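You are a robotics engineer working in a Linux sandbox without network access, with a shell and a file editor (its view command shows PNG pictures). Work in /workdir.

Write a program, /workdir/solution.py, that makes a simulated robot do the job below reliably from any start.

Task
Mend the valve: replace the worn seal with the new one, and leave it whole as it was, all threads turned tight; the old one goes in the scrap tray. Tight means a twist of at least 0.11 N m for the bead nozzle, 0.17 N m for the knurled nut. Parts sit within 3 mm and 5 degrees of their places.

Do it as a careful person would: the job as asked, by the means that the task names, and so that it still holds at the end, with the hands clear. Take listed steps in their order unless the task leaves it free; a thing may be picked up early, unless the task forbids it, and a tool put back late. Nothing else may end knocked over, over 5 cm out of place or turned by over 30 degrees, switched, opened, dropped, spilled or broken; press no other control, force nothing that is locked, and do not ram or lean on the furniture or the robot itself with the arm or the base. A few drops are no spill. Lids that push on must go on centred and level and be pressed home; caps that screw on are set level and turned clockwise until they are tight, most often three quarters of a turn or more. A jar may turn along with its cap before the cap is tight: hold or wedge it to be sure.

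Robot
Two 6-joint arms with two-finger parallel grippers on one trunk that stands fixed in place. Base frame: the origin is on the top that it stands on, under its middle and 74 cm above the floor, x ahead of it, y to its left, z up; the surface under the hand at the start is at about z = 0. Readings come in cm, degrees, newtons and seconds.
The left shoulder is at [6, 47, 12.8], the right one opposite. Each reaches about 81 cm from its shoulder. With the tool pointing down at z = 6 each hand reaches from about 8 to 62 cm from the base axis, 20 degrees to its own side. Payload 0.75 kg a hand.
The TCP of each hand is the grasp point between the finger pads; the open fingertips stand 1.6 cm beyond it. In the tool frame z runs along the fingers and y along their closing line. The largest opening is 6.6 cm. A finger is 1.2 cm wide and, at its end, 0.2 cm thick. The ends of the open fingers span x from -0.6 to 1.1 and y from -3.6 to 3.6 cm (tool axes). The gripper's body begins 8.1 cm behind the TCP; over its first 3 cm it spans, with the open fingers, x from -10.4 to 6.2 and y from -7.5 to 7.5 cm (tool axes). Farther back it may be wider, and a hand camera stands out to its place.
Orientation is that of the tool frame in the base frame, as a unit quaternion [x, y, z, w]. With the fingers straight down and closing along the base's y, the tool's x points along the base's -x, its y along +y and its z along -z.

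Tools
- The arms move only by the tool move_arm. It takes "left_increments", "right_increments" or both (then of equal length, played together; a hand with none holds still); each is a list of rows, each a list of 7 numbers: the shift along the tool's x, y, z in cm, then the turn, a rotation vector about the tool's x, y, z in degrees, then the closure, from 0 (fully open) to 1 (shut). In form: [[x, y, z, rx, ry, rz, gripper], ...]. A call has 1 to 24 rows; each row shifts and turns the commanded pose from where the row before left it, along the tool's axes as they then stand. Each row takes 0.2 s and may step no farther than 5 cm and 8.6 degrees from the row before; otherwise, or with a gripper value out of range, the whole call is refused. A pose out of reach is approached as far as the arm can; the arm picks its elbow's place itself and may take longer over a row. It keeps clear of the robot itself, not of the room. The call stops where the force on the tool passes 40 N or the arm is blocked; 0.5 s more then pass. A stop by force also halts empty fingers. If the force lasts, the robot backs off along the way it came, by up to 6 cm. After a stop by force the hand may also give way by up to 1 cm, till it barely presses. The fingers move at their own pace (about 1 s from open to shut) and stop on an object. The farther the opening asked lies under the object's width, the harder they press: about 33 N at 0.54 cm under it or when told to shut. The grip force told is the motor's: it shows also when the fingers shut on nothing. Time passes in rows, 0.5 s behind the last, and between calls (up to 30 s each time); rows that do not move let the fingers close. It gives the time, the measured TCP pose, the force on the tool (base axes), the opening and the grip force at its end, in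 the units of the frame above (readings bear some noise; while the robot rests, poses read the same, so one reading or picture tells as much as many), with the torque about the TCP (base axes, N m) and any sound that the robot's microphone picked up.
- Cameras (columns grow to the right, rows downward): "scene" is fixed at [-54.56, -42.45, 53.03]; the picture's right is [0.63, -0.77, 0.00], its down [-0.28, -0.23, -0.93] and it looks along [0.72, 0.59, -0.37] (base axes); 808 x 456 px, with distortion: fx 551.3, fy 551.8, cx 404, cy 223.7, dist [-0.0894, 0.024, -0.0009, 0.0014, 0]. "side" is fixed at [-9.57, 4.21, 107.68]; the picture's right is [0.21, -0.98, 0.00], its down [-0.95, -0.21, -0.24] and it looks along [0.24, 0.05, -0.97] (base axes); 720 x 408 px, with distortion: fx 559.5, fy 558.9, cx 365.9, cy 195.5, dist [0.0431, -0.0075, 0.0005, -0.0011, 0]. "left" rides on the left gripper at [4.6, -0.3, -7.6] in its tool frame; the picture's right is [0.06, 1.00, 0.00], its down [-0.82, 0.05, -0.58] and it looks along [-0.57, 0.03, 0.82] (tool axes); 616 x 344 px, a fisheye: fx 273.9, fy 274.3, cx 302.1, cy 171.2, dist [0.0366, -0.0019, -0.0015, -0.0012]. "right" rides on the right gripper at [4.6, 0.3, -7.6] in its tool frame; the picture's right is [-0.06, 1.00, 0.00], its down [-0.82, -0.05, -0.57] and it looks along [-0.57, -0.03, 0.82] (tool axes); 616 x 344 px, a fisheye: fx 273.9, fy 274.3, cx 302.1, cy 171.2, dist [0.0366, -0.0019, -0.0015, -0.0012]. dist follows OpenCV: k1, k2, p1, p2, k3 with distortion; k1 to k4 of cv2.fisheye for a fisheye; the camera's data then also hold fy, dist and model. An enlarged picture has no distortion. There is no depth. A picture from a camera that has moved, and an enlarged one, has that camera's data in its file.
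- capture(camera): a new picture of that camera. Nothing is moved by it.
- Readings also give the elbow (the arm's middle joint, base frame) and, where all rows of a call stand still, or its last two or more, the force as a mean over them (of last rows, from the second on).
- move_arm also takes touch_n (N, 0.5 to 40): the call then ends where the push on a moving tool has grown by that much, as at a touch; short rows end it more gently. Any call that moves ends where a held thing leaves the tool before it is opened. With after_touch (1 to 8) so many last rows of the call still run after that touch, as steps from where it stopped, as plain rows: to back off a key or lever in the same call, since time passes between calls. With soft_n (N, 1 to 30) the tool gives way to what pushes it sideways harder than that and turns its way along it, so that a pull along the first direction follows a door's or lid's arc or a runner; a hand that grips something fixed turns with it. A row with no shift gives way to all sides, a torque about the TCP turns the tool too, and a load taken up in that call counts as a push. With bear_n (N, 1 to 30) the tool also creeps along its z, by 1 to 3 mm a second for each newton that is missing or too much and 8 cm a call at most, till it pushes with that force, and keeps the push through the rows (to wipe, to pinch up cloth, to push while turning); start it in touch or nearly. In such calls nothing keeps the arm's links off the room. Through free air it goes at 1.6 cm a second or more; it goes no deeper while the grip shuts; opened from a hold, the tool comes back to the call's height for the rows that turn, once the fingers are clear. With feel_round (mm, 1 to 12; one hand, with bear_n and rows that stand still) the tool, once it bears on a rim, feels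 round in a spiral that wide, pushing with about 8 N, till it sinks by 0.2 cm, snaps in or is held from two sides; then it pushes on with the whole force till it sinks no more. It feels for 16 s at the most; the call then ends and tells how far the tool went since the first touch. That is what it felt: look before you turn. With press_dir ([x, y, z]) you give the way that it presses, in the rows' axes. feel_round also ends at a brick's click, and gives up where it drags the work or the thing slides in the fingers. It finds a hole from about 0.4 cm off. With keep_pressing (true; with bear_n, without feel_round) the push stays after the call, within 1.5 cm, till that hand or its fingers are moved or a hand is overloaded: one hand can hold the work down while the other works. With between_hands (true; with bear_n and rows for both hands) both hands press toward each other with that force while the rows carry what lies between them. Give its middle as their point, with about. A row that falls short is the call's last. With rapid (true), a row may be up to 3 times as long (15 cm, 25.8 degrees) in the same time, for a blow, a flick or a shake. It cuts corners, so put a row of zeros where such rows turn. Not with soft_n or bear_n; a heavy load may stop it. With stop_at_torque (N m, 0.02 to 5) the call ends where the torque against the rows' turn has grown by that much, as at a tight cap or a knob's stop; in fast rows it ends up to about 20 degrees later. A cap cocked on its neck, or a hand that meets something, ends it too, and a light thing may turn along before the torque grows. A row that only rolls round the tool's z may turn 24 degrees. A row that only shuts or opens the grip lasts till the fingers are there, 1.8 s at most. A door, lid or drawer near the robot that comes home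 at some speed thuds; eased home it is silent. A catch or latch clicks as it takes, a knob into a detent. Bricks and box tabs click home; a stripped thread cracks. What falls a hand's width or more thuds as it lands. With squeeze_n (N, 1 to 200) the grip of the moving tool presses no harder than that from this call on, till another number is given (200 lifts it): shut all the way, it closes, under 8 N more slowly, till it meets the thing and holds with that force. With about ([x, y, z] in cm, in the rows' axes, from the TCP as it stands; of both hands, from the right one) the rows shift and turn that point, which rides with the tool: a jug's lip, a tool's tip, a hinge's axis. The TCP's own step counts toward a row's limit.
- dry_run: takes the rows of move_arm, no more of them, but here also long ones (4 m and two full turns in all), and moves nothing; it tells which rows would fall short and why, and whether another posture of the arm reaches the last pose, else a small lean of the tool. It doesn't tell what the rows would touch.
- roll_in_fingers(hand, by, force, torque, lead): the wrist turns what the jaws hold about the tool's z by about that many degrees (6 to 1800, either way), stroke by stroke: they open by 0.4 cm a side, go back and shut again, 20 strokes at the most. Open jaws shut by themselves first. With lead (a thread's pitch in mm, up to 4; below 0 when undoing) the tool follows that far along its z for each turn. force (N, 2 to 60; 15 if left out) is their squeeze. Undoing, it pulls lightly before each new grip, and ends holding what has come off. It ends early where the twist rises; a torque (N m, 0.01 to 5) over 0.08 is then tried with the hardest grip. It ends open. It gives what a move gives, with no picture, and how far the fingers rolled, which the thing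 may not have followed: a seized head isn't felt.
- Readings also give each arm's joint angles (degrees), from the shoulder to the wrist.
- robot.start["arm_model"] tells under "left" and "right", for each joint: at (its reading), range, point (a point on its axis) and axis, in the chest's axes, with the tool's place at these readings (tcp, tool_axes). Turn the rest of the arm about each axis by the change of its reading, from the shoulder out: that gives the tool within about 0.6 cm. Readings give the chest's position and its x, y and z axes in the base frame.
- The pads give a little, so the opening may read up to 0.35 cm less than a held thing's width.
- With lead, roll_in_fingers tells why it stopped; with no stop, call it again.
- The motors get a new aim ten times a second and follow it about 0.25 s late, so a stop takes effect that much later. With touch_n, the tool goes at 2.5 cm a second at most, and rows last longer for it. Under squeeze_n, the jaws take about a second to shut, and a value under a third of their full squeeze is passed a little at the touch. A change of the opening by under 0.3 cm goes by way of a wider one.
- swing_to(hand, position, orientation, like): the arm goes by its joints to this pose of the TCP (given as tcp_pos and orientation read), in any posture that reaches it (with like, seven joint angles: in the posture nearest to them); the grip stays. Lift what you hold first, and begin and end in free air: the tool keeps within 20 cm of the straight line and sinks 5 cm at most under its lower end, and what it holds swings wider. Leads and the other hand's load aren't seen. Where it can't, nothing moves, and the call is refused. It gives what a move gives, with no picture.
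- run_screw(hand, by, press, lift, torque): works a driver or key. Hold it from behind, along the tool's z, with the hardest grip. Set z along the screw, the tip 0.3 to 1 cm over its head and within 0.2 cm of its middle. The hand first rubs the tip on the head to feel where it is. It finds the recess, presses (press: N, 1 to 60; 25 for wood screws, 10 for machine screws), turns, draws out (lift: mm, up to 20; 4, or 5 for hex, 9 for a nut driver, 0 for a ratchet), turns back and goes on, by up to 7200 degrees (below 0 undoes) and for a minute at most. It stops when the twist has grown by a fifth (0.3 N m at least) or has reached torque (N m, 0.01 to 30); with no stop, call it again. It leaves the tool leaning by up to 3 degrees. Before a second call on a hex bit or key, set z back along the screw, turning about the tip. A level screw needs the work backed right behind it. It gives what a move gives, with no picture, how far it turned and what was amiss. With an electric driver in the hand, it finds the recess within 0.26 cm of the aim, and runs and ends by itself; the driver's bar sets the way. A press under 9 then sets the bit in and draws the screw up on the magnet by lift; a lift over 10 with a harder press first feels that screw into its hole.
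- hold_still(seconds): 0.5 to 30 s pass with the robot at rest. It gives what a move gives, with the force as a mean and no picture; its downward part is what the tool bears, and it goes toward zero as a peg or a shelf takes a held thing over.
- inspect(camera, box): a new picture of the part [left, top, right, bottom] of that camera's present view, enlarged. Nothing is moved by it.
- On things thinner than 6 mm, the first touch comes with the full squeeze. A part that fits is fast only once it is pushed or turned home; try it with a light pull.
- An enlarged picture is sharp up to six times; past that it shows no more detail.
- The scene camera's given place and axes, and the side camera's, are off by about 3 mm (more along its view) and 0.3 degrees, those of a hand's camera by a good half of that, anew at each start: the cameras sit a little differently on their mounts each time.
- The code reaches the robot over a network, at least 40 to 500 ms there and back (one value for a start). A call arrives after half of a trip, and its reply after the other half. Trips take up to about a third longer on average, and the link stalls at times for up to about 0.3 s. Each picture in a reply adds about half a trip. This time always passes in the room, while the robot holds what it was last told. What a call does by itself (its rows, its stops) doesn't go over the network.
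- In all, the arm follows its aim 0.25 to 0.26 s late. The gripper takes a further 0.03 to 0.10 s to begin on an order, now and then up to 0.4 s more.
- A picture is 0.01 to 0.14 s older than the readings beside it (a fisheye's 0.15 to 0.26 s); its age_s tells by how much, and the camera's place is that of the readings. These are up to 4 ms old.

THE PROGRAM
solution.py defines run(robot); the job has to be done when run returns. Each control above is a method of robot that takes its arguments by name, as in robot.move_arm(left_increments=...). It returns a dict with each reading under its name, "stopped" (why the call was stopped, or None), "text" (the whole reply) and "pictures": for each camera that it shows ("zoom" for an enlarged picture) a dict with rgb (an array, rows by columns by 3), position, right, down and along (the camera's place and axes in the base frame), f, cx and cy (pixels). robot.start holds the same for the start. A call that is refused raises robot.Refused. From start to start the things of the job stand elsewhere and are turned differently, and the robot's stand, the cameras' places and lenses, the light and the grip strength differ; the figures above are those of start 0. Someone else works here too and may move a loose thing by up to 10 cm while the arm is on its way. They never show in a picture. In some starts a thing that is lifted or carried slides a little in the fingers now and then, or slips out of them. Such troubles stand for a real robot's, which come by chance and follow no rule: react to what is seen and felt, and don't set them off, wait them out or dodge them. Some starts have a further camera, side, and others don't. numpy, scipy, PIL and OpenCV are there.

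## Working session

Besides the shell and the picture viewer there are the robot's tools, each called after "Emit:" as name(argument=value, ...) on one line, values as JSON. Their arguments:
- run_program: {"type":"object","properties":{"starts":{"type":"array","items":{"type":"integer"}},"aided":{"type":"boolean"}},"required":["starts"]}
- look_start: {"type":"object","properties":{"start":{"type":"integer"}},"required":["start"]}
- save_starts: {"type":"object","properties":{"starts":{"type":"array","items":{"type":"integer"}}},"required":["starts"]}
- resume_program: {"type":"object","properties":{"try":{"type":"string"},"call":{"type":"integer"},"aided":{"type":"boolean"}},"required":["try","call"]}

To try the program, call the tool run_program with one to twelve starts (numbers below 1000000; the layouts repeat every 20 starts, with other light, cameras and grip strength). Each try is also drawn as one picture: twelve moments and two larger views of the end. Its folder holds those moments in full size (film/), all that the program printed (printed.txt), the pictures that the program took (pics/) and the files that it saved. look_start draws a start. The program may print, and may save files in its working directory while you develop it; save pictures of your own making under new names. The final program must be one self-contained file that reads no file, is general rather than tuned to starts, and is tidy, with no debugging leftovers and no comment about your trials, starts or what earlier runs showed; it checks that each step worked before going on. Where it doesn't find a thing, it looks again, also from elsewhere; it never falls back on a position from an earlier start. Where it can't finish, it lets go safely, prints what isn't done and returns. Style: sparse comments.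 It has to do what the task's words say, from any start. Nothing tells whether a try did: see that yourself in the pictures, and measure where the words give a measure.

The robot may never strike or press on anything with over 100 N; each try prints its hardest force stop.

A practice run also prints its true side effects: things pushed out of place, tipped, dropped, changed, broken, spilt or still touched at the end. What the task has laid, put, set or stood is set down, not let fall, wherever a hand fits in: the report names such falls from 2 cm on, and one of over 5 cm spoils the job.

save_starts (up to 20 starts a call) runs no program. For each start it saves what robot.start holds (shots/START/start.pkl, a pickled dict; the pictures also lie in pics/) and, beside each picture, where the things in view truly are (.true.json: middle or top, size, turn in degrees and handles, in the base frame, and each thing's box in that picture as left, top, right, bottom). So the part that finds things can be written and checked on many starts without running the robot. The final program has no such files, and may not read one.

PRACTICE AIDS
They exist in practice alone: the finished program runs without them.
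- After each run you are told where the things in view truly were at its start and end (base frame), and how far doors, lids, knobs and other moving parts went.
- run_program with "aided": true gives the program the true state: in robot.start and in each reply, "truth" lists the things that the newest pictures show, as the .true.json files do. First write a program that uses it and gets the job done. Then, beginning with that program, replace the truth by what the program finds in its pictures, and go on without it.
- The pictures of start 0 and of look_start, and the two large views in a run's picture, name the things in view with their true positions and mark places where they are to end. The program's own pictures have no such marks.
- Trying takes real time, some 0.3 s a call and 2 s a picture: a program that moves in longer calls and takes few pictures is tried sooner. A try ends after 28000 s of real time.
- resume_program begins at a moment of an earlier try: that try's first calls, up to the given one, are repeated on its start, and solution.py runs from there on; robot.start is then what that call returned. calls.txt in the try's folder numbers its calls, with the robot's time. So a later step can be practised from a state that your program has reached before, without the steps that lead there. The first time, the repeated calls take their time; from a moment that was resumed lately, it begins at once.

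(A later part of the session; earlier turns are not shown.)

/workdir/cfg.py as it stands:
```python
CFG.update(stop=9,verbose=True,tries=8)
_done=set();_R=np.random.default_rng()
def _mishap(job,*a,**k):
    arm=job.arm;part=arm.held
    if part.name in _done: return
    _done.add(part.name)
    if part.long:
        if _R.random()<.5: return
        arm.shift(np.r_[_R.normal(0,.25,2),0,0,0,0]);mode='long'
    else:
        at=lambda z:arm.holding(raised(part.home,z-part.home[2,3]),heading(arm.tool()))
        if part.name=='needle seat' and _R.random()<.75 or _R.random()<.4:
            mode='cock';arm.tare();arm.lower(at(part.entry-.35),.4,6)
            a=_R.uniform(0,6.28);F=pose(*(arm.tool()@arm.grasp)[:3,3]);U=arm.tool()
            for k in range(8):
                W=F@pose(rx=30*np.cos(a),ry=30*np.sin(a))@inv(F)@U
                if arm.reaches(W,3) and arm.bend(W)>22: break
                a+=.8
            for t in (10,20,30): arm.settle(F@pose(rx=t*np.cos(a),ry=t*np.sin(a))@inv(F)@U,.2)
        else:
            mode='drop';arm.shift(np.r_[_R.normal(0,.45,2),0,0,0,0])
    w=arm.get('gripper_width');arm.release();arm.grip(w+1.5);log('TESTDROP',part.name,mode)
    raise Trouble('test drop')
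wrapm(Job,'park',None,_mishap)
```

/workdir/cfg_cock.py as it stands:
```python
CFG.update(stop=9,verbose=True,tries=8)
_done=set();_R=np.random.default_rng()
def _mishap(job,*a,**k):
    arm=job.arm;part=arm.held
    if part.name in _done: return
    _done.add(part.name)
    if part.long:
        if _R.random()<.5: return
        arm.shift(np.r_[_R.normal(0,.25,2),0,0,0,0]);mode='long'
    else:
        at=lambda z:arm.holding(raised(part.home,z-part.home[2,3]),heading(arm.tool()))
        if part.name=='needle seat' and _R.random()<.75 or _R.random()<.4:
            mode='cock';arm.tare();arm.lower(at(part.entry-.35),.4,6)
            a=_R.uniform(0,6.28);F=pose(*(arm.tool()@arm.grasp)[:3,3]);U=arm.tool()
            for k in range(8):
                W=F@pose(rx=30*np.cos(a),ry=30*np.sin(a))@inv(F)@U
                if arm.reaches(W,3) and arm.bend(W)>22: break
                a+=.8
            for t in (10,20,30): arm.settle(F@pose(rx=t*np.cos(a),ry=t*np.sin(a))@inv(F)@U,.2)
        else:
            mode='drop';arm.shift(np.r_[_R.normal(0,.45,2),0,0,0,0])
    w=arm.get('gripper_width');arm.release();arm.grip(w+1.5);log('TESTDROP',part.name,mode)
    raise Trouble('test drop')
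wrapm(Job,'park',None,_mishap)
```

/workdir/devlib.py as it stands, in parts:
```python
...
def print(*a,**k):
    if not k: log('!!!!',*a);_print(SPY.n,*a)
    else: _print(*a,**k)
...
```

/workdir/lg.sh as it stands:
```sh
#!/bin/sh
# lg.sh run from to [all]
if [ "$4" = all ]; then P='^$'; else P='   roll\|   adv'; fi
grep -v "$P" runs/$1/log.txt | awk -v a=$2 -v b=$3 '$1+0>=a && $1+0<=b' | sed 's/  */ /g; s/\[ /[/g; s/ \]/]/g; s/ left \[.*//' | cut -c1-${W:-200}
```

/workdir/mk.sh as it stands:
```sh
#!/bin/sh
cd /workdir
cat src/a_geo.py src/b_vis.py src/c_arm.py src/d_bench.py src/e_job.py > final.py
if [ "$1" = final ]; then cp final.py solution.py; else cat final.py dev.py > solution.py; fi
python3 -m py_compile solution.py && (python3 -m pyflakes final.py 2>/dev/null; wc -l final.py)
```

Emit:
run_program(starts=[0,1,2,4,6,7,10,12,14,17], aided=true)

```text
start 0: the program crashed; ended at 0 s after 0 calls; force stops 0; side effects: none; picture: runs/037_start0/film.png
truly, at the start (base frame, cm): seal middle [17.2, -24.7, 1.0], turned -110.0 degrees; valve housing middle [15.2, 0.0, 8.6], turned -90.0 degrees; nozzle plate middle [16.0, 0.0, 11.6], turned -90.0 degrees; bead nozzle middle [16.0, 0.0, 14.5], turned -90.0 degrees; knurled nut middle [16.0, 4.6, 13.0], turned -90.0 degrees; knurled nut middle [16.0, -4.6, 13.0], turned -90.0 degrees; scrap tray top [7.5, 33.0, 0.4], turned -90.0 degrees; leaflet middle [45.8, 0.5, 13.3], turned -100.0 degrees; scrap tray middle [7.5, 33.0, 1.3], turned -90.0 degrees
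truly, at the end (base frame, cm): seal middle [17.2, -24.7, 1.0], turned -110.0 degrees; valve housing middle [15.2, 0.0, 8.6], turned -90.0 degrees; nozzle plate middle [16.0, 0.0, 11.6], turned -90.0 degrees; bead nozzle middle [16.0, 0.0, 14.5], turned -90.0 degrees; knurled nut middle [16.0, 4.6, 13.0], turned -90.0 degrees; knurled nut middle [16.0, -4.6, 13.0], turned -90.0 degrees; scrap tray top [7.5, 33.0, 0.4], turned -90.0 degrees; leaflet middle [45.8, 0.5, 13.3], turned -100.0 degrees; scrap tray middle [7.5, 33.0, 1.3], turned -90.0 degrees
Traceback (most recent call last):
  File "solution.py", line 1543, in <module>
    exec(open('/workdir/devlib.py').read())
    ~~~~^^^^^^^^^^^^^^^^^^^^^^^^^^^^^^^^^^^
  File "<string>", line 1, in <module>
  File "<string>", line 24, in <module>
NameError: name 'wrapm' is not defined. Did you mean: 'wrap'?

start 1: the program crashed; ended at 0 s after 0 calls; force stops 0; side effects: none; picture: runs/037_start1/film.png
truly, at the start (base frame, cm): seal middle [22.7, -23.5, 1.0], turned 150.0 degrees; valve housing middle [25.2, -10.0, 8.6], turned -90.0 degrees; nozzle plate middle [26.0, -10.0, 11.6], turned -90.0 degrees; bead nozzle middle [26.0, -10.0, 14.5], turned -90.0 degrees; knurled nut middle [26.0, -5.4, 13.0], turned -90.0 degrees; knurled nut middle [26.0, -14.6, 13.0], turned -90.0 degrees; scrap tray top [17.5, 23.0, 0.4], turned -90.0 degrees; leaflet middle [51.0, -7.8, 13.3], turned -74.0 degrees; scrap tray middle [17.5, 23.0, 1.3], turned -90.0 degrees
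truly, at the end (base frame, cm): seal middle [22.7, -23.5, 1.0], turned 150.0 degrees; valve housing middle [25.2, -10.0, 8.6], turned -90.0 degrees; nozzle plate middle [26.0, -10.0, 11.6], turned -90.0 degrees; bead nozzle middle [26.0, -10.0, 14.5], turned -90.0 degrees; knurled nut middle [26.0, -5.4, 13.0], turned -90.0 degrees; knurled nut middle [26.0, -14.6, 13.0], turned -90.0 degrees; scrap tray top [17.5, 23.0, 0.4], turned -90.0 degrees; leaflet middle [51.0, -7.8, 13.3], turned -74.0 degrees; scrap tray middle [17.5, 23.0, 1.3], turned -90.0 degrees
Traceback (most recent call last):
  File "solution.py", line 1543, in <module>
    exec(open('/workdir/devlib.py').read())
    ~~~~^^^^^^^^^^^^^^^^^^^^^^^^^^^^^^^^^^^
  File "<string>", line 1, in <module>
  File "<string>", line 24, in <module>
NameError: name 'wrapm' is not defined. Did you mean: 'wrap'?

start 2: the program crashed; ended at 0 s after 0 calls; force stops 0; side effects: none; picture: runs/037_start2/film.png
truly, at the start (base frame, cm): seal middle [16.6, -5.9, 1.0], turned 158.0 degrees; valve housing middle [25.2, 0.0, 8.6], turned -90.0 degrees; nozzle plate middle [26.0, 0.0, 11.6], turned -90.0 degrees; bead nozzle middle [26.0, 0.0, 14.5], turned -90.0 degrees; knurled nut middle [26.0, 4.6, 13.0], turned -90.0 degrees; knurled nut middle [26.0, -4.6, 13.0], turned -90.0 degrees; scrap tray top [17.5, 33.0, 0.4], turned -90.0 degrees; leaflet middle [51.2, 3.7, 13.3], turned -74.0 degrees; scrap tray middle [17.5, 33.0, 1.3], turned -90.0 degrees
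truly, at the end (base frame, cm): seal middle [16.6, -5.9, 1.0], turned 158.0 degrees; valve housing middle [25.2, 0.0, 8.6], turned -90.0 degrees; nozzle plate middle [26.0, 0.0, 11.6], turned -90.0 degrees; bead nozzle middle [26.0, 0.0, 14.5], turned -90.0 degrees; knurled nut middle [26.0, 4.6, 13.0], turned -90.0 degrees; knurled nut middle [26.0, -4.6, 13.0], turned -90.0 degrees; scrap tray top [17.5, 33.0, 0.4], turned -90.0 degrees; leaflet middle [51.2, 3.7, 13.3], turned -74.0 degrees; scrap tray middle [17.5, 33.0, 1.3], turned -90.0 degrees
Traceback (most recent call last):
  File "solution.py", line 1543, in <module>
    exec(open('/workdir/devlib.py').read())
    ~~~~^^^^^^^^^^^^^^^^^^^^^^^^^^^^^^^^^^^
  File "<string>", line 1, in <module>
  File "<string>", line 24, in <module>
NameError: name 'wrapm' is not defined. Did you mean: 'wrap'?

start 4: the program crashed; ended at 0 s after 0 calls; force stops 0; side effects: none; picture: runs/037_start4/film.png
truly, at the start (base frame, cm): seal middle [32.2, -15.2, 1.0], turned 131.0 degrees; valve housing middle [25.2, 5.0, 8.6], turned -90.0 degrees; nozzle plate middle [26.0, 5.0, 11.6], turned -90.0 degrees; bead nozzle middle [26.0, 5.0, 14.5], turned -90.0 degrees; knurled nut middle [26.0, 9.6, 13.0], turned -90.0 degrees; knurled nut middle [26.0, 0.4, 13.0], turned -90.0 degrees; scrap tray top [17.5, 38.0, 0.4], turned -90.0 degrees; scrap tray middle [17.5, 38.0, 1.3], turned -90.0 degrees; leaflet middle [55.5, -2.3, 13.3], turned -78.0 degrees
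truly, at the end (base frame, cm): seal middle [32.2, -15.2, 1.0], turned 131.0 degrees; valve housing middle [25.2, 5.0, 8.6], turned -90.0 degrees; nozzle plate middle [26.0, 5.0, 11.6], turned -90.0 degrees; bead nozzle middle [26.0, 5.0, 14.5], turned -90.0 degrees; knurled nut middle [26.0, 9.6, 13.0], turned -90.0 degrees; knurled nut middle [26.0, 0.4, 13.0], turned -90.0 degrees; scrap tray top [17.5, 38.0, 0.4], turned -90.0 degrees; scrap tray middle [17.5, 38.0, 1.3], turned -90.0 degrees; leaflet middle [55.5, -2.3, 13.3], turned -78.0 degrees
Traceback (most recent call last):
  File "solution.py", line 1543, in <module>
    exec(open('/workdir/devlib.py').read())
    ~~~~^^^^^^^^^^^^^^^^^^^^^^^^^^^^^^^^^^^
  File "<string>", line 1, in <module>
  File "<string>", line 24, in <module>
NameError: name 'wrapm' is not defined. Did you mean: 'wrap'?

start 6: the program crashed; ended at 0 s after 0 calls; force stops 0; side effects: none; picture: runs/037_start6/film.png
truly, at the start (base frame, cm): seal middle [17.8, 7.3, 1.0], turned 51.0 degrees; valve housing middle [30.2, 5.0, 8.6], turned -90.0 degrees; nozzle plate middle [31.0, 5.0, 11.6], turned -90.0 degrees; bead nozzle middle [31.0, 5.0, 14.5], turned -90.0 degrees; knurled nut middle [31.0, 9.6, 13.0], turned -90.0 degrees; knurled nut middle [31.0, 0.4, 13.0], turned -90.0 degrees; scrap tray top [22.5, 38.0, 0.4], turned -90.0 degrees; leaflet middle [52.3, 16.4, 13.3], turned -96.0 degrees; scrap tray middle [22.5, 38.0, 1.3], turned -90.0 degrees
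truly, at the end (base frame, cm): seal middle [17.8, 7.3, 1.0], turned 51.0 degrees; valve housing middle [30.2, 5.0, 8.6], turned -90.0 degrees; nozzle plate middle [31.0, 5.0, 11.6], turned -90.0 degrees; bead nozzle middle [31.0, 5.0, 14.5], turned -90.0 degrees; knurled nut middle [31.0, 9.6, 13.0], turned -90.0 degrees; knurled nut middle [31.0, 0.4, 13.0], turned -90.0 degrees; scrap tray top [22.5, 38.0, 0.4], turned -90.0 degrees; leaflet middle [52.3, 16.4, 13.3], turned -96.0 degrees; scrap tray middle [22.5, 38.0, 1.3], turned -90.0 degrees
Traceback (most recent call last):
  File "solution.py", line 1543, in <module>
    exec(open('/workdir/devlib.py').read())
    ~~~~^^^^^^^^^^^^^^^^^^^^^^^^^^^^^^^^^^^
  File "<string>", line 1, in <module>
  File "<string>", line 24, in <module>
NameError: name 'wrapm' is not defined. Did you mean: 'wrap'?

start 7: the program crashed; ended at 0 s after 0 calls; force stops 0; side effects: none; picture: runs/037_start7/film.png
truly, at the start (base frame, cm): seal middle [21.9, -29.1, 1.0], turned -120.0 degrees; valve housing middle [25.2, -5.0, 8.6], turned -90.0 degrees; nozzle plate middle [26.0, -5.0, 11.6], turned -90.0 degrees; bead nozzle middle [26.0, -5.0, 14.5], turned -90.0 degrees; knurled nut middle [26.0, -0.4, 13.0], turned -90.0 degrees; knurled nut middle [26.0, -9.6, 13.0], turned -90.0 degrees; scrap tray top [17.5, 28.0, 0.4], turned -90.0 degrees; leaflet middle [49.7, -6.6, 13.3], turned -106.0 degrees; scrap tray middle [17.5, 28.0, 1.3], turned -90.0 degrees
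truly, at the end (base frame, cm): seal middle [21.9, -29.1, 1.0], turned -120.0 degrees; valve housing middle [25.2, -5.0, 8.6], turned -90.0 degrees; nozzle plate middle [26.0, -5.0, 11.6], turned -90.0 degrees; bead nozzle middle [26.0, -5.0, 14.5], turned -90.0 degrees; knurled nut middle [26.0, -0.4, 13.0], turned -90.0 degrees; knurled nut middle [26.0, -9.6, 13.0], turned -90.0 degrees; scrap tray top [17.5, 28.0, 0.4], turned -90.0 degrees; leaflet middle [49.7, -6.6, 13.3], turned -106.0 degrees; scrap tray middle [17.5, 28.0, 1.3], turned -90.0 degrees
Traceback (most recent call last):
  File "solution.py", line 1543, in <module>
    exec(open('/workdir/devlib.py').read())
    ~~~~^^^^^^^^^^^^^^^^^^^^^^^^^^^^^^^^^^^
  File "<string>", line 1, in <module>
  File "<string>", line 24, in <module>
NameError: name 'wrapm' is not defined. Did you mean: 'wrap'?

start 10: the program crashed; ended at 0 s after 0 calls; force stops 0; side effects: none; picture: runs/037_start10/film.png
truly, at the start (base frame, cm): seal middle [12.2, -14.3, 1.0], turned -102.0 degrees; valve housing middle [35.2, -5.0, 8.6], turned -90.0 degrees; nozzle plate middle [36.0, -5.0, 11.6], turned -90.0 degrees; bead nozzle middle [36.0, -5.0, 14.5], turned -90.0 degrees; knurled nut middle [36.0, -0.4, 13.0], turned -90.0 degrees; knurled nut middle [36.0, -9.6, 13.0], turned -90.0 degrees; scrap tray top [27.5, 28.0, 0.4], turned -90.0 degrees; scrap tray middle [27.5, 28.0, 1.3], turned -90.0 degrees
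truly, at the end (base frame, cm): seal middle [12.2, -14.3, 1.0], turned -102.0 degrees; valve housing middle [35.2, -5.0, 8.6], turned -90.0 degrees; nozzle plate middle [36.0, -5.0, 11.6], turned -90.0 degrees; bead nozzle middle [36.0, -5.0, 14.5], turned -90.0 degrees; knurled nut middle [36.0, -0.4, 13.0], turned -90.0 degrees; knurled nut middle [36.0, -9.6, 13.0], turned -90.0 degrees; scrap tray top [27.5, 28.0, 0.4], turned -90.0 degrees; scrap tray middle [27.5, 28.0, 1.3], turned -90.0 degrees
Traceback (most recent call last):
  File "solution.py", line 1543, in <module>
    exec(open('/workdir/devlib.py').read())
    ~~~~^^^^^^^^^^^^^^^^^^^^^^^^^^^^^^^^^^^
  File "<string>", line 1, in <module>
  File "<string>", line 24, in <module>
NameError: name 'wrapm' is not defined. Did you mean: 'wrap'?

start 12: the program crashed; ended at 0 s after 0 calls; force stops 0; side effects: none; picture: runs/037_start12/film.png
truly, at the start (base frame, cm): seal middle [30.8, -28.7, 1.0], turned -166.0 degrees; valve housing middle [35.2, -10.0, 8.6], turned -90.0 degrees; nozzle plate middle [36.0, -10.0, 11.6], turned -90.0 degrees; bead nozzle middle [36.0, -10.0, 14.5], turned -90.0 degrees; knurled nut middle [36.0, -5.4, 13.0], turned -90.0 degrees; knurled nut middle [36.0, -14.6, 13.0], turned -90.0 degrees; scrap tray top [27.5, 23.0, 0.4], turned -90.0 degrees; scrap tray middle [27.5, 23.0, 1.3], turned -90.0 degrees; leaflet middle [63.7, -13.3, 13.3], turned -81.0 degrees
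truly, at the end (base frame, cm): seal middle [30.8, -28.7, 1.0], turned -166.0 degrees; valve housing middle [35.2, -10.0, 8.6], turned -90.0 degrees; nozzle plate middle [36.0, -10.0, 11.6], turned -90.0 degrees; bead nozzle middle [36.0, -10.0, 14.5], turned -90.0 degrees; knurled nut middle [36.0, -5.4, 13.0], turned -90.0 degrees; knurled nut middle [36.0, -14.6, 13.0], turned -90.0 degrees; scrap tray top [27.5, 23.0, 0.4], turned -90.0 degrees; scrap tray middle [27.5, 23.0, 1.3], turned -90.0 degrees; leaflet middle [63.7, -13.3, 13.3], turned -81.0 degrees
Traceback (most recent call last):
  File "solution.py", line 1543, in <module>
    exec(open('/workdir/devlib.py').read())
    ~~~~^^^^^^^^^^^^^^^^^^^^^^^^^^^^^^^^^^^
  File "<string>", line 1, in <module>
  File "<string>", line 24, in <module>
NameError: name 'wrapm' is not defined. Did you mean: 'wrap'?

start 14: the program crashed; ended at 0 s after 0 calls; force stops 0; side effects: none; picture: runs/037_start14/film.png
truly, at the start (base frame, cm): seal middle [14.7, -18.6, 1.0], turned -119.0 degrees; valve housing middle [20.2, -5.0, 8.6], turned -90.0 degrees; nozzle plate middle [21.0, -5.0, 11.6], turned -90.0 degrees; bead nozzle middle [21.0, -5.0, 14.5], turned -90.0 degrees; knurled nut middle [21.0, -0.4, 13.0], turned -90.0 degrees; knurled nut middle [21.0, -9.6, 13.0], turned -90.0 degrees; scrap tray top [12.5, 28.0, 0.4], turned -90.0 degrees; leaflet middle [44.1, -7.9, 13.3], turned -109.0 degrees; scrap tray middle [12.5, 28.0, 1.3], turned -90.0 degrees
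truly, at the end (base frame, cm): seal middle [14.7, -18.6, 1.0], turned -119.0 degrees; valve housing middle [20.2, -5.0, 8.6], turned -90.0 degrees; nozzle plate middle [21.0, -5.0, 11.6], turned -90.0 degrees; bead nozzle middle [21.0, -5.0, 14.5], turned -90.0 degrees; knurled nut middle [21.0, -0.4, 13.0], turned -90.0 degrees; knurled nut middle [21.0, -9.6, 13.0], turned -90.0 degrees; scrap tray top [12.5, 28.0, 0.4], turned -90.0 degrees; leaflet middle [44.1, -7.9, 13.3], turned -109.0 degrees; scrap tray middle [12.5, 28.0, 1.3], turned -90.0 degrees
Traceback (most recent call last):
  File "solution.py", line 1543, in <module>
    exec(open('/workdir/devlib.py').read())
    ~~~~^^^^^^^^^^^^^^^^^^^^^^^^^^^^^^^^^^^
  File "<string>", line 1, in <module>
  File "<string>", line 24, in <module>
NameError: name 'wrapm' is not defined. Did you mean: 'wrap'?

start 17: the program crashed; ended at 0 s after 0 calls; force stops 0; side effects: none; picture: runs/037_start17/film.png
truly, at the start (base frame, cm): seal middle [19.0, -17.8, 1.0], turned -67.0 degrees; valve housing middle [30.2, -10.0, 8.6], turned -90.0 degrees; nozzle plate middle [31.0, -10.0, 11.6], turned -90.0 degrees; bead nozzle middle [31.0, -10.0, 14.5], turned -90.0 degrees; knurled nut middle [31.0, -5.4, 13.0], turned -90.0 degrees; knurled nut middle [31.0, -14.6, 13.0], turned -90.0 degrees; scrap tray top [22.5, 23.0, 0.4], turned -90.0 degrees; scrap tray middle [22.5, 23.0, 1.3], turned -90.0 degrees; leaflet middle [61.0, -19.0, 13.3], turned -88.0 degrees
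truly, at the end (base frame, cm): seal middle [19.0, -17.8, 1.0], turned -67.0 degrees; valve housing middle [30.2, -10.0, 8.6], turned -90.0 degrees; nozzle plate middle [31.0, -10.0, 11.6], turned -90.0 degrees; bead nozzle middle [31.0, -10.0, 14.5], turned -90.0 degrees; knurled nut middle [31.0, -5.4, 13.0], turned -90.0 degrees; knurled nut middle [31.0, -14.6, 13.0], turned -90.0 degrees; scrap tray top [22.5, 23.0, 0.4], turned -90.0 degrees; scrap tray middle [22.5, 23.0, 1.3], turned -90.0 degrees; leaflet middle [61.0, -19.0, 13.3], turned -88.0 degrees
Traceback (most recent call last):
  File "solution.py", line 1543, in <module>
    exec(open('/workdir/devlib.py').read())
    ~~~~^^^^^^^^^^^^^^^^^^^^^^^^^^^^^^^^^^^
  File "<string>", line 1, in <module>
  File "<string>", line 24, in <module>
NameError: name 'wrapm' is not defined. Did you mean: 'wrap'?
```

```bash
cd /workdir && sed -i "s/^wrapm(Job,'park',None,_mishap)/CFG['late']=lambda:wrapm(Job,'park',None,_mishap)/" cfg_cock.py && cp cfg_cock.py cfg.py && echo "CFG.get('late',lambda:0)()" >> devlib.py && echo '(cd /tmp && python3 -c "import runpy;runpy.run_path(\"/workdir/solution.py\");print(\"imports ok\")")' >> mk.sh && ./mk.sh; rm -rf runs/037_*
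```

```text
1537 final.py
imports ok
```

Emit:
run_program(starts=[0,1,2,4,6,7,10,12], aided=true)

```text
start 0: the program ran to its end; ended at 2097 s after 785 calls; force stops 1, the hardest at 46 N; side effects: none; picture: runs/038_start0/film.png
truly, at the start (base frame, cm): seal middle [17.2, -24.7, 1.0], turned -110.0 degrees; valve housing middle [15.2, 0.0, 8.6], turned -90.0 degrees; nozzle plate middle [16.0, 0.0, 11.6], turned -90.0 degrees; bead nozzle middle [16.0, 0.0, 14.5], turned -90.0 degrees; knurled nut middle [16.0, 4.6, 13.0], turned -90.0 degrees; knurled nut middle [16.0, -4.6, 13.0], turned -90.0 degrees; scrap tray top [7.5, 33.0, 0.4], turned -90.0 degrees; leaflet middle [45.8, 0.5, 13.3], turned -100.0 degrees; scrap tray middle [7.5, 33.0, 1.3], turned -90.0 degrees
truly, at the end (base frame, cm): seal middle [17.2, -24.7, 1.0], turned -110.0 degrees; valve housing middle [24.4, -28.3, 1.6], turned -90.0 degrees; needle seat middle [19.1, -16.5, 1.2], turned -83.0 degrees; nozzle plate middle [8.5, -18.1, 1.4], turned -90.0 degrees; bead nozzle middle [8.5, -18.1, 4.3], turned -90.0 degrees; knurled nut middle [13.0, 15.0, 1.0], turned -114.0 degrees; knurled nut middle [-22.8, -9.3, 1.0], turned -59.0 degrees; worn seal middle [26.6, -10.4, 1.0], turned -64.0 degrees; scrap tray top [7.5, 33.0, 0.4], turned -90.0 degrees; leaflet middle [45.8, 0.5, 13.3], turned -100.0 degrees; scrap tray middle [7.5, 33.0, 1.3], turned -90.0 degrees
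102 Trouble: test drop.
293 Trouble: test drop.
426 Trouble: test drop.
478 Trouble: no hand can get at the knurled nut.
500 Trouble: the knurled nut does not lie as it did.
545 Trouble: the knurled nut does not lie as it did.
550 Trouble: the right arm was stopped.
578 Trouble: the knurled nut does not lie as it did.
614 Trouble: the knurled nut does not lie as it did.
644 Trouble: no hand can get at the knurled nut.
680 Trouble: the knurled nut does not lie as it did.
784 Trouble: no hand can get at the knurled nut.
785 step 8 Trouble('gave up: lay out the parts') real 3356

start 1: the program ran to its end; ended at 2685 s after 1272 calls; force stops 0; side effects: av nut1 on the floor; picture: runs/038_start1/film.png
truly, at the start (base frame, cm): seal middle [22.7, -23.5, 1.0], turned 150.0 degrees; valve housing middle [25.2, -10.0, 8.6], turned -90.0 degrees; nozzle plate middle [26.0, -10.0, 11.6], turned -90.0 degrees; bead nozzle middle [26.0, -10.0, 14.5], turned -90.0 degrees; knurled nut middle [26.0, -5.4, 13.0], turned -90.0 degrees; knurled nut middle [26.0, -14.6, 13.0], turned -90.0 degrees; scrap tray top [17.5, 23.0, 0.4], turned -90.0 degrees; leaflet middle [51.0, -7.8, 13.3], turned -74.0 degrees; scrap tray middle [17.5, 23.0, 1.3], turned -90.0 degrees
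truly, at the end (base frame, cm): seal middle [22.7, -23.5, 1.0], turned 150.0 degrees; valve housing middle [30.0, -7.8, 8.6], turned -21.0 degrees; needle seat middle [15.6, -26.7, 1.2], turned -66.0 degrees; nozzle plate middle [30.6, -29.5, 1.4], turned -90.0 degrees; bead nozzle middle [30.6, -29.5, 4.3], turned -90.0 degrees; knurled nut middle [15.7, -19.4, 1.0], turned -92.0 degrees; worn seal middle [26.0, -10.0, 8.0], turned -90.0 degrees; scrap tray top [17.5, 23.0, 0.4], turned -90.0 degrees; scrap tray middle [17.5, 23.0, 1.3], turned -90.0 degrees
100 Trouble: test drop.
326 Trouble: test drop.
409 Trouble: test drop.
468 Trouble: the right arm was stopped.
582 Trouble: the valve housing is nowhere to be seen.
709 Trouble: the valve housing is nowhere to be seen.
830 Trouble: the valve housing is nowhere to be seen.
975 Trouble: the valve housing is nowhere to be seen.
1123 Trouble: the valve housing is nowhere to be seen.
1269 Trouble: the valve housing is nowhere to be seen.
1272 step 6 Trouble('gave up: take off the valve housing') real 4220

start 2: the program ran to its end; ended at 1622 s after 654 calls; force stops 0; side effects: av nut1 on the floor; av seal old was dropped, not set down; picture: runs/038_start2/film.png
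truly, at the start (base frame, cm): seal middle [16.6, -5.9, 1.0], turned 158.0 degrees; valve housing middle [25.2, 0.0, 8.6], turned -90.0 degrees; nozzle plate middle [26.0, 0.0, 11.6], turned -90.0 degrees; bead nozzle middle [26.0, 0.0, 14.5], turned -90.0 degrees; knurled nut middle [26.0, 4.6, 13.0], turned -90.0 degrees; knurled nut middle [26.0, -4.6, 13.0], turned -90.0 degrees; scrap tray top [17.5, 33.0, 0.4], turned -90.0 degrees; leaflet middle [51.2, 3.7, 13.3], turned -74.0 degrees; scrap tray middle [17.5, 33.0, 1.3], turned -90.0 degrees
truly, at the end (base frame, cm): seal middle [16.4, -5.9, 1.0], turned 158.0 degrees; valve housing middle [7.4, -16.7, 1.6], turned -90.0 degrees; needle seat middle [29.1, -15.1, 1.2], turned 168.0 degrees; nozzle plate middle [18.7, -18.1, 1.4], turned -90.0 degrees; bead nozzle middle [18.7, -18.1, 4.3], turned -90.0 degrees; knurled nut middle [14.0, 3.1, 1.0], turned 15.0 degrees; knurled nut middle [-146.9, -69.1, -72.7], turned 22.0 degrees; worn seal middle [32.8, -6.9, 1.0], turned -50.0 degrees; scrap tray top [17.5, 33.0, 0.4], turned -90.0 degrees; scrap tray middle [17.5, 33.0, 1.3], turned -90.0 degrees; leaflet middle [51.2, 3.7, 13.3], turned -74.0 degrees
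110 Trouble: test drop.
159 Trouble: the knurled nut does not lie as it did.
316 Trouble: test drop.
443 Trouble: test drop.
458 Trouble: no hand can get at the knurled nut.
473 Trouble: the knurled nut does not lie as it did.
484 Trouble: no hand can get at the knurled nut.
500 Trouble: the knurled nut does not lie as it did.
534 Trouble: the knurled nut does not lie as it did.
610 Trouble: the knurled nut does not lie as it did.
654 done, real 2748

start 4: the program ran to its end; ended at 748 s after 277 calls; force stops 0; side effects: av nut1 on the floor; picture: runs/038_start4/film.png
truly, at the start (base frame, cm): seal middle [32.2, -15.2, 1.0], turned 131.0 degrees; valve housing middle [25.2, 5.0, 8.6], turned -90.0 degrees; nozzle plate middle [26.0, 5.0, 11.6], turned -90.0 degrees; bead nozzle middle [26.0, 5.0, 14.5], turned -90.0 degrees; knurled nut middle [26.0, 9.6, 13.0], turned -90.0 degrees; knurled nut middle [26.0, 0.4, 13.0], turned -90.0 degrees; scrap tray top [17.5, 38.0, 0.4], turned -90.0 degrees; scrap tray middle [17.5, 38.0, 1.3], turned -90.0 degrees; leaflet middle [55.5, -2.3, 13.3], turned -78.0 degrees
truly, at the end (base frame, cm): seal middle [32.2, -15.2, 1.0], turned 131.0 degrees; valve housing middle [25.2, 5.0, 8.6], turned -90.0 degrees; nozzle plate middle [26.0, 5.0, 11.6], turned -90.0 degrees; bead nozzle middle [26.0, 5.0, 14.5], turned -90.0 degrees; knurled nut middle [26.0, 9.6, 13.0], turned -90.0 degrees; knurled nut middle [61.4, -27.5, -72.7], turned 2.0 degrees; scrap tray top [17.5, 38.0, 0.4], turned -90.0 degrees; scrap tray middle [17.5, 38.0, 1.3], turned -90.0 degrees
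107 Trouble: test drop.
206 Trouble: the knurled nut is nowhere to be seen.
262 Trouble: the right arm fell short.
267 Trouble: the right arm fell short.
270 Trouble: the right arm fell short.
272 Trouble: the right arm fell short.
274 Trouble: the right arm fell short.
276 Trouble: the right arm fell short.
277 step 2 Trouble('gave up: take off the knurled nut') real 1224

start 6: the program ran to its end; ended at 1625 s after 704 calls; force stops 0; side effects: none; picture: runs/038_start6/film.png
truly, at the start (base frame, cm): seal middle [17.8, 7.3, 1.0], turned 51.0 degrees; valve housing middle [30.2, 5.0, 8.6], turned -90.0 degrees; nozzle plate middle [31.0, 5.0, 11.6], turned -90.0 degrees; bead nozzle middle [31.0, 5.0, 14.5], turned -90.0 degrees; knurled nut middle [31.0, 9.6, 13.0], turned -90.0 degrees; knurled nut middle [31.0, 0.4, 13.0], turned -90.0 degrees; scrap tray top [22.5, 38.0, 0.4], turned -90.0 degrees; leaflet middle [52.3, 16.4, 13.3], turned -96.0 degrees; scrap tray middle [22.5, 38.0, 1.3], turned -90.0 degrees
truly, at the end (base frame, cm): seal middle [17.8, 7.3, 1.0], turned 51.0 degrees; valve housing middle [18.4, -5.5, 1.6], turned -90.0 degrees; needle seat middle [35.4, 28.1, 1.2], turned -31.0 degrees; nozzle plate middle [16.1, 20.0, 1.4], turned -90.0 degrees; bead nozzle middle [16.1, 20.0, 4.3], turned -90.0 degrees; knurled nut middle [25.1, 18.6, 1.0], turned -113.0 degrees; knurled nut middle [40.0, 8.1, 1.0], turned 35.0 degrees; worn seal middle [31.8, 20.3, 1.0], turned -84.0 degrees; scrap tray top [22.5, 38.0, 0.4], turned -90.0 degrees; leaflet middle [52.6, 16.4, 13.3], turned -95.0 degrees; scrap tray middle [22.5, 38.0, 1.3], turned -90.0 degrees
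86 Trouble: test drop.
192 Trouble: test drop.
223 Trouble: the right hand does not see the valve.
313 Trouble: the nozzle plate is nowhere to be seen.
406 Trouble: test drop.
437 Trouble: the needle seat slipped out of the fingers.
542 Trouble: test drop.
636 Trouble: no hand can get at the knurled nut.
646 Trouble: no hand can get at the knurled nut.
656 Trouble: no hand can get at the knurled nut.
665 Trouble: no hand can get at the knurled nut.
674 Trouble: no hand can get at the knurled nut.
683 Trouble: no hand can get at the knurled nut.
692 Trouble: no hand can get at the knurled nut.
701 Trouble: no hand can get at the knurled nut.
704 step 8 Trouble('gave up: lay out the parts') real 2553

start 7: the program ran to its end; ended at 1133 s after 579 calls; force stops 1, the hardest at 40 N; side effects: av housing is still touched; picture: runs/038_start7/film.png
truly, at the start (base frame, cm): seal middle [21.9, -29.1, 1.0], turned -120.0 degrees; valve housing middle [25.2, -5.0, 8.6], turned -90.0 degrees; nozzle plate middle [26.0, -5.0, 11.6], turned -90.0 degrees; bead nozzle middle [26.0, -5.0, 14.5], turned -90.0 degrees; knurled nut middle [26.0, -0.4, 13.0], turned -90.0 degrees; knurled nut middle [26.0, -9.6, 13.0], turned -90.0 degrees; scrap tray top [17.5, 28.0, 0.4], turned -90.0 degrees; leaflet middle [49.7, -6.6, 13.3], turned -106.0 degrees; scrap tray middle [17.5, 28.0, 1.3], turned -90.0 degrees
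truly, at the end (base frame, cm): seal middle [21.9, -29.1, 1.0], turned -120.0 degrees; valve housing middle [9.2, -2.4, 4.1], turned 0.0 degrees; needle seat middle [11.8, -7.8, 1.2], turned -86.0 degrees; nozzle plate middle [7.7, -20.0, 1.4], turned -90.0 degrees; bead nozzle middle [7.7, -20.0, 4.3], turned -90.0 degrees; knurled nut middle [22.8, -20.2, 1.0], turned -58.0 degrees; knurled nut middle [15.2, -13.8, 1.0], turned 80.0 degrees; worn seal middle [26.0, -5.1, 8.0], turned -90.0 degrees; scrap tray top [17.5, 28.0, 0.4], turned -90.0 degrees; scrap tray middle [17.5, 28.0, 1.3], turned -90.0 degrees
111 Trouble: the right arm was stopped.
313 Trouble: test drop.
397 Trouble: test drop.
431 Trouble: the right arm has no free way.
477 Trouble: the left arm has no free way.
514 Trouble: the right arm has no free way.
571 Trouble: the left arm has no free way.
575 Trouble: the left arm has no free way.
577 Trouble: the left arm has no free way.
578 Trouble: the left arm has no free way.
579 step 6 Trouble('gave up: take off the valve housing') real 1943

start 10: the program ran to its end; ended at 2011 s after 1000 calls; force stops 1, the hardest at 46 N; side effects: none; picture: runs/038_start10/film.png
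truly, at the start (base frame, cm): seal middle [12.2, -14.3, 1.0], turned -102.0 degrees; valve housing middle [35.2, -5.0, 8.6], turned -90.0 degrees; nozzle plate middle [36.0, -5.0, 11.6], turned -90.0 degrees; bead nozzle middle [36.0, -5.0, 14.5], turned -90.0 degrees; knurled nut middle [36.0, -0.4, 13.0], turned -90.0 degrees; knurled nut middle [36.0, -9.6, 13.0], turned -90.0 degrees; scrap tray top [27.5, 28.0, 0.4], turned -90.0 degrees; scrap tray middle [27.5, 28.0, 1.3], turned -90.0 degrees
truly, at the end (base frame, cm): seal middle [12.2, -14.3, 1.0], turned -102.0 degrees; valve housing middle [35.2, -5.0, 8.6], turned -90.0 degrees; needle seat middle [36.0, -5.0, 10.2], turned -90.0 degrees; nozzle plate middle [54.7, -6.0, 2.0], turned -86.0 degrees; bead nozzle middle [51.9, -6.2, 1.1], turned -86.0 degrees; knurled nut middle [31.3, -20.1, 1.0], turned 112.0 degrees; knurled nut middle [25.2, -14.0, 1.0], turned -131.0 degrees; scrap tray top [27.5, 28.0, 0.4], turned -90.0 degrees; scrap tray middle [27.5, 28.0, 1.3], turned -90.0 degrees
114 Trouble: the right arm was stopped.
231 Trouble: test drop.
339 Trouble: the nozzle plate is nowhere to be seen.
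447 Trouble: the nozzle plate is nowhere to be seen.
558 Trouble: the nozzle plate is nowhere to be seen.
669 Trouble: the nozzle plate is nowhere to be seen.
779 Trouble: the nozzle plate is nowhere to be seen.
888 Trouble: the nozzle plate is nowhere to be seen.
997 Trouble: the nozzle plate is nowhere to be seen.
1000 step 4 Trouble('gave up: take off the nozzle plate') real 3054

start 12: the program ran to its end; ended at 1179 s after 687 calls; force stops 0; side effects: none; picture: runs/038_start12/film.png
truly, at the start (base frame, cm): seal middle [30.8, -28.7, 1.0], turned -166.0 degrees; valve housing middle [35.2, -10.0, 8.6], turned -90.0 degrees; nozzle plate middle [36.0, -10.0, 11.6], turned -90.0 degrees; bead nozzle middle [36.0, -10.0, 14.5], turned -90.0 degrees; knurled nut middle [36.0, -5.4, 13.0], turned -90.0 degrees; knurled nut middle [36.0, -14.6, 13.0], turned -90.0 degrees; scrap tray top [27.5, 23.0, 0.4], turned -90.0 degrees; scrap tray middle [27.5, 23.0, 1.3], turned -90.0 degrees; leaflet middle [63.7, -13.3, 13.3], turned -81.0 degrees
truly, at the end (base frame, cm): seal middle [30.8, -28.7, 1.0], turned -166.0 degrees; valve housing middle [49.1, -27.8, 1.6], turned -90.0 degrees; needle seat middle [39.3, -25.0, 1.2], turned -135.0 degrees; nozzle plate middle [15.4, -21.1, 1.4], turned -90.0 degrees; bead nozzle middle [15.4, -21.1, 4.3], turned -90.0 degrees; knurled nut middle [25.8, -24.1, 1.0], turned -106.0 degrees; knurled nut middle [22.9, -16.7, 1.2], turned -72.0 degrees; worn seal middle [23.0, -29.7, 1.0], turned -123.0 degrees; scrap tray top [27.5, 23.0, 0.4], turned -90.0 degrees; scrap tray middle [27.5, 23.0, 1.3], turned -90.0 degrees; leaflet middle [63.7, -13.3, 13.3], turned -81.0 degrees
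112 Trouble: test drop.
324 Trouble: test drop.
337 Trouble: the needle seat does not lie as it did.
472 Trouble: test drop.
535 Trouble: the knurled nut does not lie as it did.
556 Trouble: the knurled nut does not lie as it did.
577 Trouble: the knurled nut does not lie as it did.
598 Trouble: the knurled nut does not lie as it did.
619 Trouble: the knurled nut does not lie as it did.
639 Trouble: the knurled nut does not lie as it did.
661 Trouble: the knurled nut does not lie as it did.
682 Trouble: the knurled nut does not lie as it did.
687 step 8 Trouble('gave up: lay out the parts') real 1851
```

```bash
cd /workdir && grep -h TESTDROP runs/038*/log.txt | awk '{printf "%s %s %s;",$4,$5,$6}'; echo; W=175 ./lg.sh 038_start12 112 135 | grep "spot\|!!!"; W=175 ./lg.sh 038_start12 322 345 | grep "spot\|!!!\|>>"; W=175 ./lg.sh 038_start12 520 560 | grep -v "grip\|lift\|lower"
```

```text
knurled nut drop;needle seat cock;worn seal drop;knurled nut drop;needle seat cock;valve housing long;nozzle plate long;knurled nut cock;needle seat cock;worn seal cock;knurled nut cock;needle seat cock;worn seal drop;knurled nut drop;knurled nut drop;nozzle plate long;needle seat cock;worn seal cock;needle seat cock;valve housing long;
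 112 212.7 !!!! Trouble: test drop.
 119 221.6 spot knurled nut False 0.65 exp [0. -4.6 12.] TRUE [([0.0, 4.6, 13.0], 0.0, 0), ([1.6, -3.2, 13.3], 83.0, 90)]
 126 244.0 spot knurled nut False 0.0 exp [10. 10.97 0.] TRUE [([0.0, 4.6, 13.0], 0.0, 0), ([1.6, -3.2, 13.3], 83.0, 90)]
 129 251.5 spot knurled nut False 0.0 exp [10.05 13.67 0.] TRUE [([0.0, 4.6, 13.0], 0.0, 0), ([1.6, -3.2, 13.3], 83.0, 90)]
 133 266.9 spot knurled nut True 0.7 p[1.52 -4.2 13.14] t[-6.6 -56.9] y83.4 tilt 92 exp [1.76 -1.68 12.] TRUE [([0.0, 4.6, 13.0], 0.0, 0), ([1.6, -3.2, 13.3], 83.0, 90)]
 324 583.9 !!!! Trouble: test drop.
 324 583.9 >> recover
 333 593.1 spot needle seat True 0.79 p[-0.06 0.03 10.42] t[24.9 -14.8] y-55.8 tilt 30 exp [0. 0. 9.] TRUE [([0.4, -0.3, 11.4], -3.0, 30)]
 333 593.1 >> move needle seat right
 333 593.1 >> take needle seat 
 337 615.5 spot needle seat True 0.81 p[0.83 -0.5 9.72] t[-0. -0.] y-55.8 tilt 0 exp [-0.06 0.03 10.42] TRUE [([0.4, -0.3, 11.4], -3.0, 30)]
 337 615.5 !!!! Trouble: the needle seat does not lie as it did.
 337 615.5 >> recover
 338 619.8 >> pull_off needle seat
 523 871.8 spot worn seal True [0.78, 'sh0.89'] p[-13.26 -19.35 0.03] t[-0. -0.] y90.0 tilt 0 exp [-13.4 -19.3 0.] TRUE [([-13.0, -19.7, 1.0], -33.0, 0)]
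 523 871.8 ==== step 8 lay out the parts real 1289 cpu 163
 523 871.8 >> move knurled nut right
 523 871.8 >> take knurled nut 
 526 878.2 travel right p[-13.21 -5.36 9.19] t[0.3 33.7] y89.5 miss [-0.09 0.09 0.14 0.11 -0.36 -0.18] calls 2
 528 879.3 spot knurled nut True 0.8 p[-13.32 -7.15 0.78] t[0.9 47.5] y88.9 tilt 56 exp [-13.23 -7.03 0.88] TRUE [([-10.2, -14.1, 1.0], -16.0, 0), ([-13.1, -6.7, 1.2], 18.0, 5
 535 892.1 spot knurled nut False [0.78, 'sh0.27'] exp [-13.32 -7.15 0.78] TRUE [([-10.2, -14.1, 1.0], -16.0, 0), ([-13.1, -6.7, 1.2], 18.0, 55)]
 535 892.1 !!!! Trouble: the knurled nut does not lie as it did.
 535 892.1 >> recover
 540 898.8 >> search knurled nut
 541 902.2 travel right p[-13.32 -10.65 16.] t[-0. -0.] y90.0 miss [-0.21 -0.02 0.11 -0.86 -0.25 -0.16] calls 1
 543 903.4 hints knurled nut [array([-13.24, -6.64, 0.]), array([-13.85, 38.71, 0.]), array([-8.34, 43.55, 0.])]
 544 907.1 travel right p[-13.24 -8.64 11.] t[-0. -0.] y90.0 miss [0.05 -0.02 0.62 0.11 -0.75 -0.18] calls 1
 546 908.2 spot knurled nut True 0.78 p[-13.23 -7.19 0.82] t[0.4 47.5] y89.5 tilt 56 exp [-13.24 -6.64 0.] TRUE [([-10.2, -14.1, 1.0], -16.0, 0), ([-13.1, -6.7, 1.2], 18.0, 55
 546 908.2 >> move knurled nut right
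 546 908.2 >> take knurled nut 
 548 920.4 travel right p[-13.22 -5.51 9.13] t[0.3 33.7] y89.5 miss [-0.2 -0.14 0.31 0.37 -0.47 -0.2] calls 1
 550 921.6 spot knurled nut True 0.8 p[-13.32 -7.14 0.8] t[1. 47.5] y88.8 tilt 56 exp [-13.23 -7.19 0.82] TRUE [([-10.2, -14.1, 1.0], -16.0, 0), ([-13.1, -6.7, 1.2], 18.0, 55)
 556 933.8 spot knurled nut False [0.78, 'sh0.27'] exp [-13.32 -7.14 0.8] TRUE [([-10.2, -14.1, 1.0], -16.0, 0), ([-13.1, -6.7, 1.2], 18.0, 55)]
 556 933.8 !!!! Trouble: the knurled nut does not lie as it did.
 556 933.8 >> recover
```

```bash
cd /workdir && W=175 ./lg.sh 038_start4 250 280 | grep -v "lift\|lower"; echo; W=175 ./lg.sh 038_start6 190 330 | grep  "!!!\|spot\|sight\|hints\|>>" | head -40
```

```text
 251 682.4 spot knurled nut False 0.0 exp [10.78 52.05 0.] TRUE [([0.0, 4.6, 13.0], 0.0, 0), ([35.4, -32.5, -72.7], 92.0, 90)]
 252 694.2 travel left p[11.11 6.39 11.] t[-0. -0.] y-0.0 miss [-0.03 -0.01 0.5 0.24 0.26 -0.33] calls 1
 254 695.4 spot knurled nut False 0.42 exp [13.11 6.39 0.] TRUE [([0.0, 4.6, 13.0], 0.0, 0), ([35.4, -32.5, -72.7], 92.0, 90)]
 255 705.6 travel left p[3.88 -1.98 21.] t[0. 0.] y-172.0 miss [0.21 0.01 0.45 0.04 -0.24 0.25] calls 1
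 257 706.9 hints knurled nut [array([-2.84, -58.26, 0.]), array([-9.08, 0.89, 0.])]
 257 706.9 >> rest left
 258 713.1 travel left p[1.96 38.85 30.] t[-0. 0.] y-0.1 miss [0.4 -0.09 0.31 -0.5 0.05 -0.8] calls 1
 259 720.4 travel right p[1.02 -58.68 11.] t[0. 0.] y-172.0 miss [0.03 0.05 0.79 -0.16 -0.46 -0.02] calls 1
 261 721.6 spot knurled nut False 0.0 exp [-2.84 -58.26 0.] TRUE [([0.0, 4.6, 13.0], 0.0, 0), ([35.4, -32.5, -72.7], 92.0, 90)]
 262 729.7 TEXT right hand out of reach, approached as far as the arm can: row 4 (row 4: joint 6 at its end (1 is at the shoulder); short by 1.2 cm and 1.0 degrees)
 262 729.7 !!!! Trouble: the right arm fell short.
 262 729.7 >> recover
 263 730.9 grip None p[0.16 -53.02 12.79] t[-0.6 0.2] y-175.5 load [2. 0.14] F [2.9, -0.3, -0.1] Mz -0.02 w 6.45 0.1
 267 736.5 TEXT right hand out of reach, approached as far as the arm can: row 1 (row 1: joint 6 at its end (1 is at the shoulder); short by 2.3 cm and 5.0 degrees)
 267 736.5 !!!! Trouble: the right arm fell short.
 267 736.5 >> recover
 268 737.5 grip None p[-0.11 -52.96 18.73] t[-0.6 -0.] y-175.6 load [-1.1 0.] F [0.5, 0.5, -1.2] Mz -0.02 w 6.45 0.0
 270 740.0 TEXT right hand out of reach, approached as far as the arm can: row 1 (row 1: joint 6 at its end (1 is at the shoulder); short by 2.3 cm and 5.0 degrees)
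 270 740.0 !!!! Trouble: the right arm fell short.
 270 740.0 >> recover
 271 741.0 grip None p[-0.16 -52.96 20.46] t[-1.3 -0.] y-175.6 load [-1. 0.05] F [-0.6, 0.4, -2.2] Mz 0.02 w 6.45 0.1
 272 742.3 TEXT right hand out of reach, approached as far as the arm can: row 1 (row 1: joint 6 at its end (1 is at the shoulder); short by 2.3 cm and 4.0 degrees)
 272 742.3 !!!! Trouble: the right arm fell short.
 272 742.3 >> recover
 273 743.3 grip None p[-0.18 -53. 20.51] t[-1.4 -0.4] y-175.7 load [-0.4 -0.02] F [-0.3, 0.0, -2.6] Mz 0.0 w 6.45 0.2
 274 744.7 TEXT right hand out of reach, approached as far as the arm can: row 1 (row 1: joint 6 at its end (1 is at the shoulder); short by 2.3 cm and 4.0 degrees)
 274 744.7 !!!! Trouble: the right arm fell short.
 274 744.7 >> recover
 275 745.7 grip None p[-0.21 -52.99 20.56] t[-1.3 -0.4] y-175.6 load [1. -0.] F [-0.1, 0.0, -1.6] Mz 0.01 w 6.45 0.2
 276 747.0 TEXT right hand out of reach, approached as far as the arm can: row 1 (row 1: joint 6 at its end (1 is at the shoulder); short by 2.3 cm and 4.0 degrees)
 276 747.0 !!!! Trouble: the right arm fell short.
 276 747.0 >> recover
 277 748.1 grip None p[-0.2 -52.89 20.61] t[-1.4 -0.7] y-175.9 load [-0.9 0.04] F [0.6, 0.4, -2.5] Mz 0.01 w 6.45 0.0
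 277 748.1 !!!! step 2 Trouble('gave up: take off the knurled nut') real 1224
 277 748.1 FAILED 01:29:28

 192 434.9 !!!! Trouble: test drop.
 192 434.9 >> recover
 197 440.3 spot nozzle plate False [0.24] exp [0. 0. 10.2] TRUE [([0.6, 0.0, 14.0], 0.0, 27)]
 197 440.3 >> search nozzle plate
 200 444.5 hints nozzle plate [array([0.31, -16.4 , 0.]), array([0.31, -16.4 , 0.])]
 200 444.5 >> rest left
 205 457.0 sight right True [0.61] corr [-1.37 -0.17 -0.7 0.64 2.3 0.39]
 208 465.9 sight right True [0.58] corr [-0.04 0.04 0.42 0.56 0.26 -0.14]
 211 471.5 sight right False [0.42] corr [0. -0. -0. 0. 0. 0.]
 214 476.9 sight right False [0.47] corr [0. 0. 0. 0. 0. 0.]
 217 481.5 sight right False [0.48] corr [0. -0. 0. 0. 0. 0.]
 220 486.1 sight right True [0.56] corr [-0.1 -0.01 0.09 0.12 -0.38 -0.07]
 223 491.5 sight right False [0.47] corr [0. 0. -0. 0. 0. 0.]
 223 491.5 !!!! Trouble: the right hand does not see the valve.
 223 491.5 >> recover
 224 494.3 >> rest right
 228 505.0 spot nozzle plate False [0.27] exp [0. 0. 10.2] TRUE [([0.6, 0.0, 14.0], 0.0, 27)]
 228 505.0 >> search nozzle plate
 231 509.5 hints nozzle plate [array([0.54, -16.35, 0.]), array([0.54, -16.35, 0.])]
 231 509.5 >> rest left
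 236 522.2 sight right True [0.59] corr [0.31 0.21 -1.04 -0.78 0.23 0.13]
 239 529.3 spot nozzle plate False [0.02] exp [0.54 -16.35 0.] TRUE [([0.6, 0.0, 14.0], 0.0, 27)]
 242 534.6 spot nozzle plate False [0.05] exp [0.54 -16.35 0.] TRUE [([0.6, 0.0, 14.0], 0.0, 27)]
 244 534.6 hints nozzle plate [array([6.53, -2.33, 0.]), array([6.53, -2.33, 0.]), array([1.4 , -3.19, 10.2]), array([1.4 , -3.19, 10.2])]
 244 534.6 >> rest right
 248 550.0 hints nozzle plate [array([-9.3 , 0.45, 0.]), array([-3.91, -16.83, 0.]), array([-9.3 , 0.45, 0.]), array([-3.91, -16.83, 0.])]
 252 558.0 spot nozzle plate False [0.13] exp [-9.3 0.45 0.] TRUE [([-0.1, 0.0, 11.6], 0.0, 0)]
 252 558.0 >> rest left
 256 572.1 spot nozzle plate False [0.02] exp [-3.91 -16.83 0.] TRUE [([-0.1, 0.0, 11.6], 0.0, 0)]
 259 579.4 spot nozzle plate False [0.08] exp [-9.3 0.45 0.] TRUE [([-0.1, 0.0, 11.6], 0.0, 0)]
 259 579.4 >> rest right
 263 594.7 hints nozzle plate [array([-7.83, 0.83, 0.])]
 266 600.9 spot nozzle plate False [0.12] exp [-7.83 0.83 0.] TRUE [([-0.1, 0.0, 11.6], 0.0, 0)]
 266 600.9 hints nozzle plate []
 269 608.2 hints nozzle plate []
 272 616.4 hints nozzle plate []
 272 616.4 >> rest left
 276 629.4 hints nozzle plate [array([0.69, -4.59, 10.2])]
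 279 636.3 spot nozzle plate False [0.3] exp [0.69 -4.59 10.2] TRUE [([-0.1, 0.0, 11.6], 0.0, 0)]
 282 644.4 hints nozzle plate [array([0.45, 31.01, 0.]), array([0.45, 31.01, 0.])]
```

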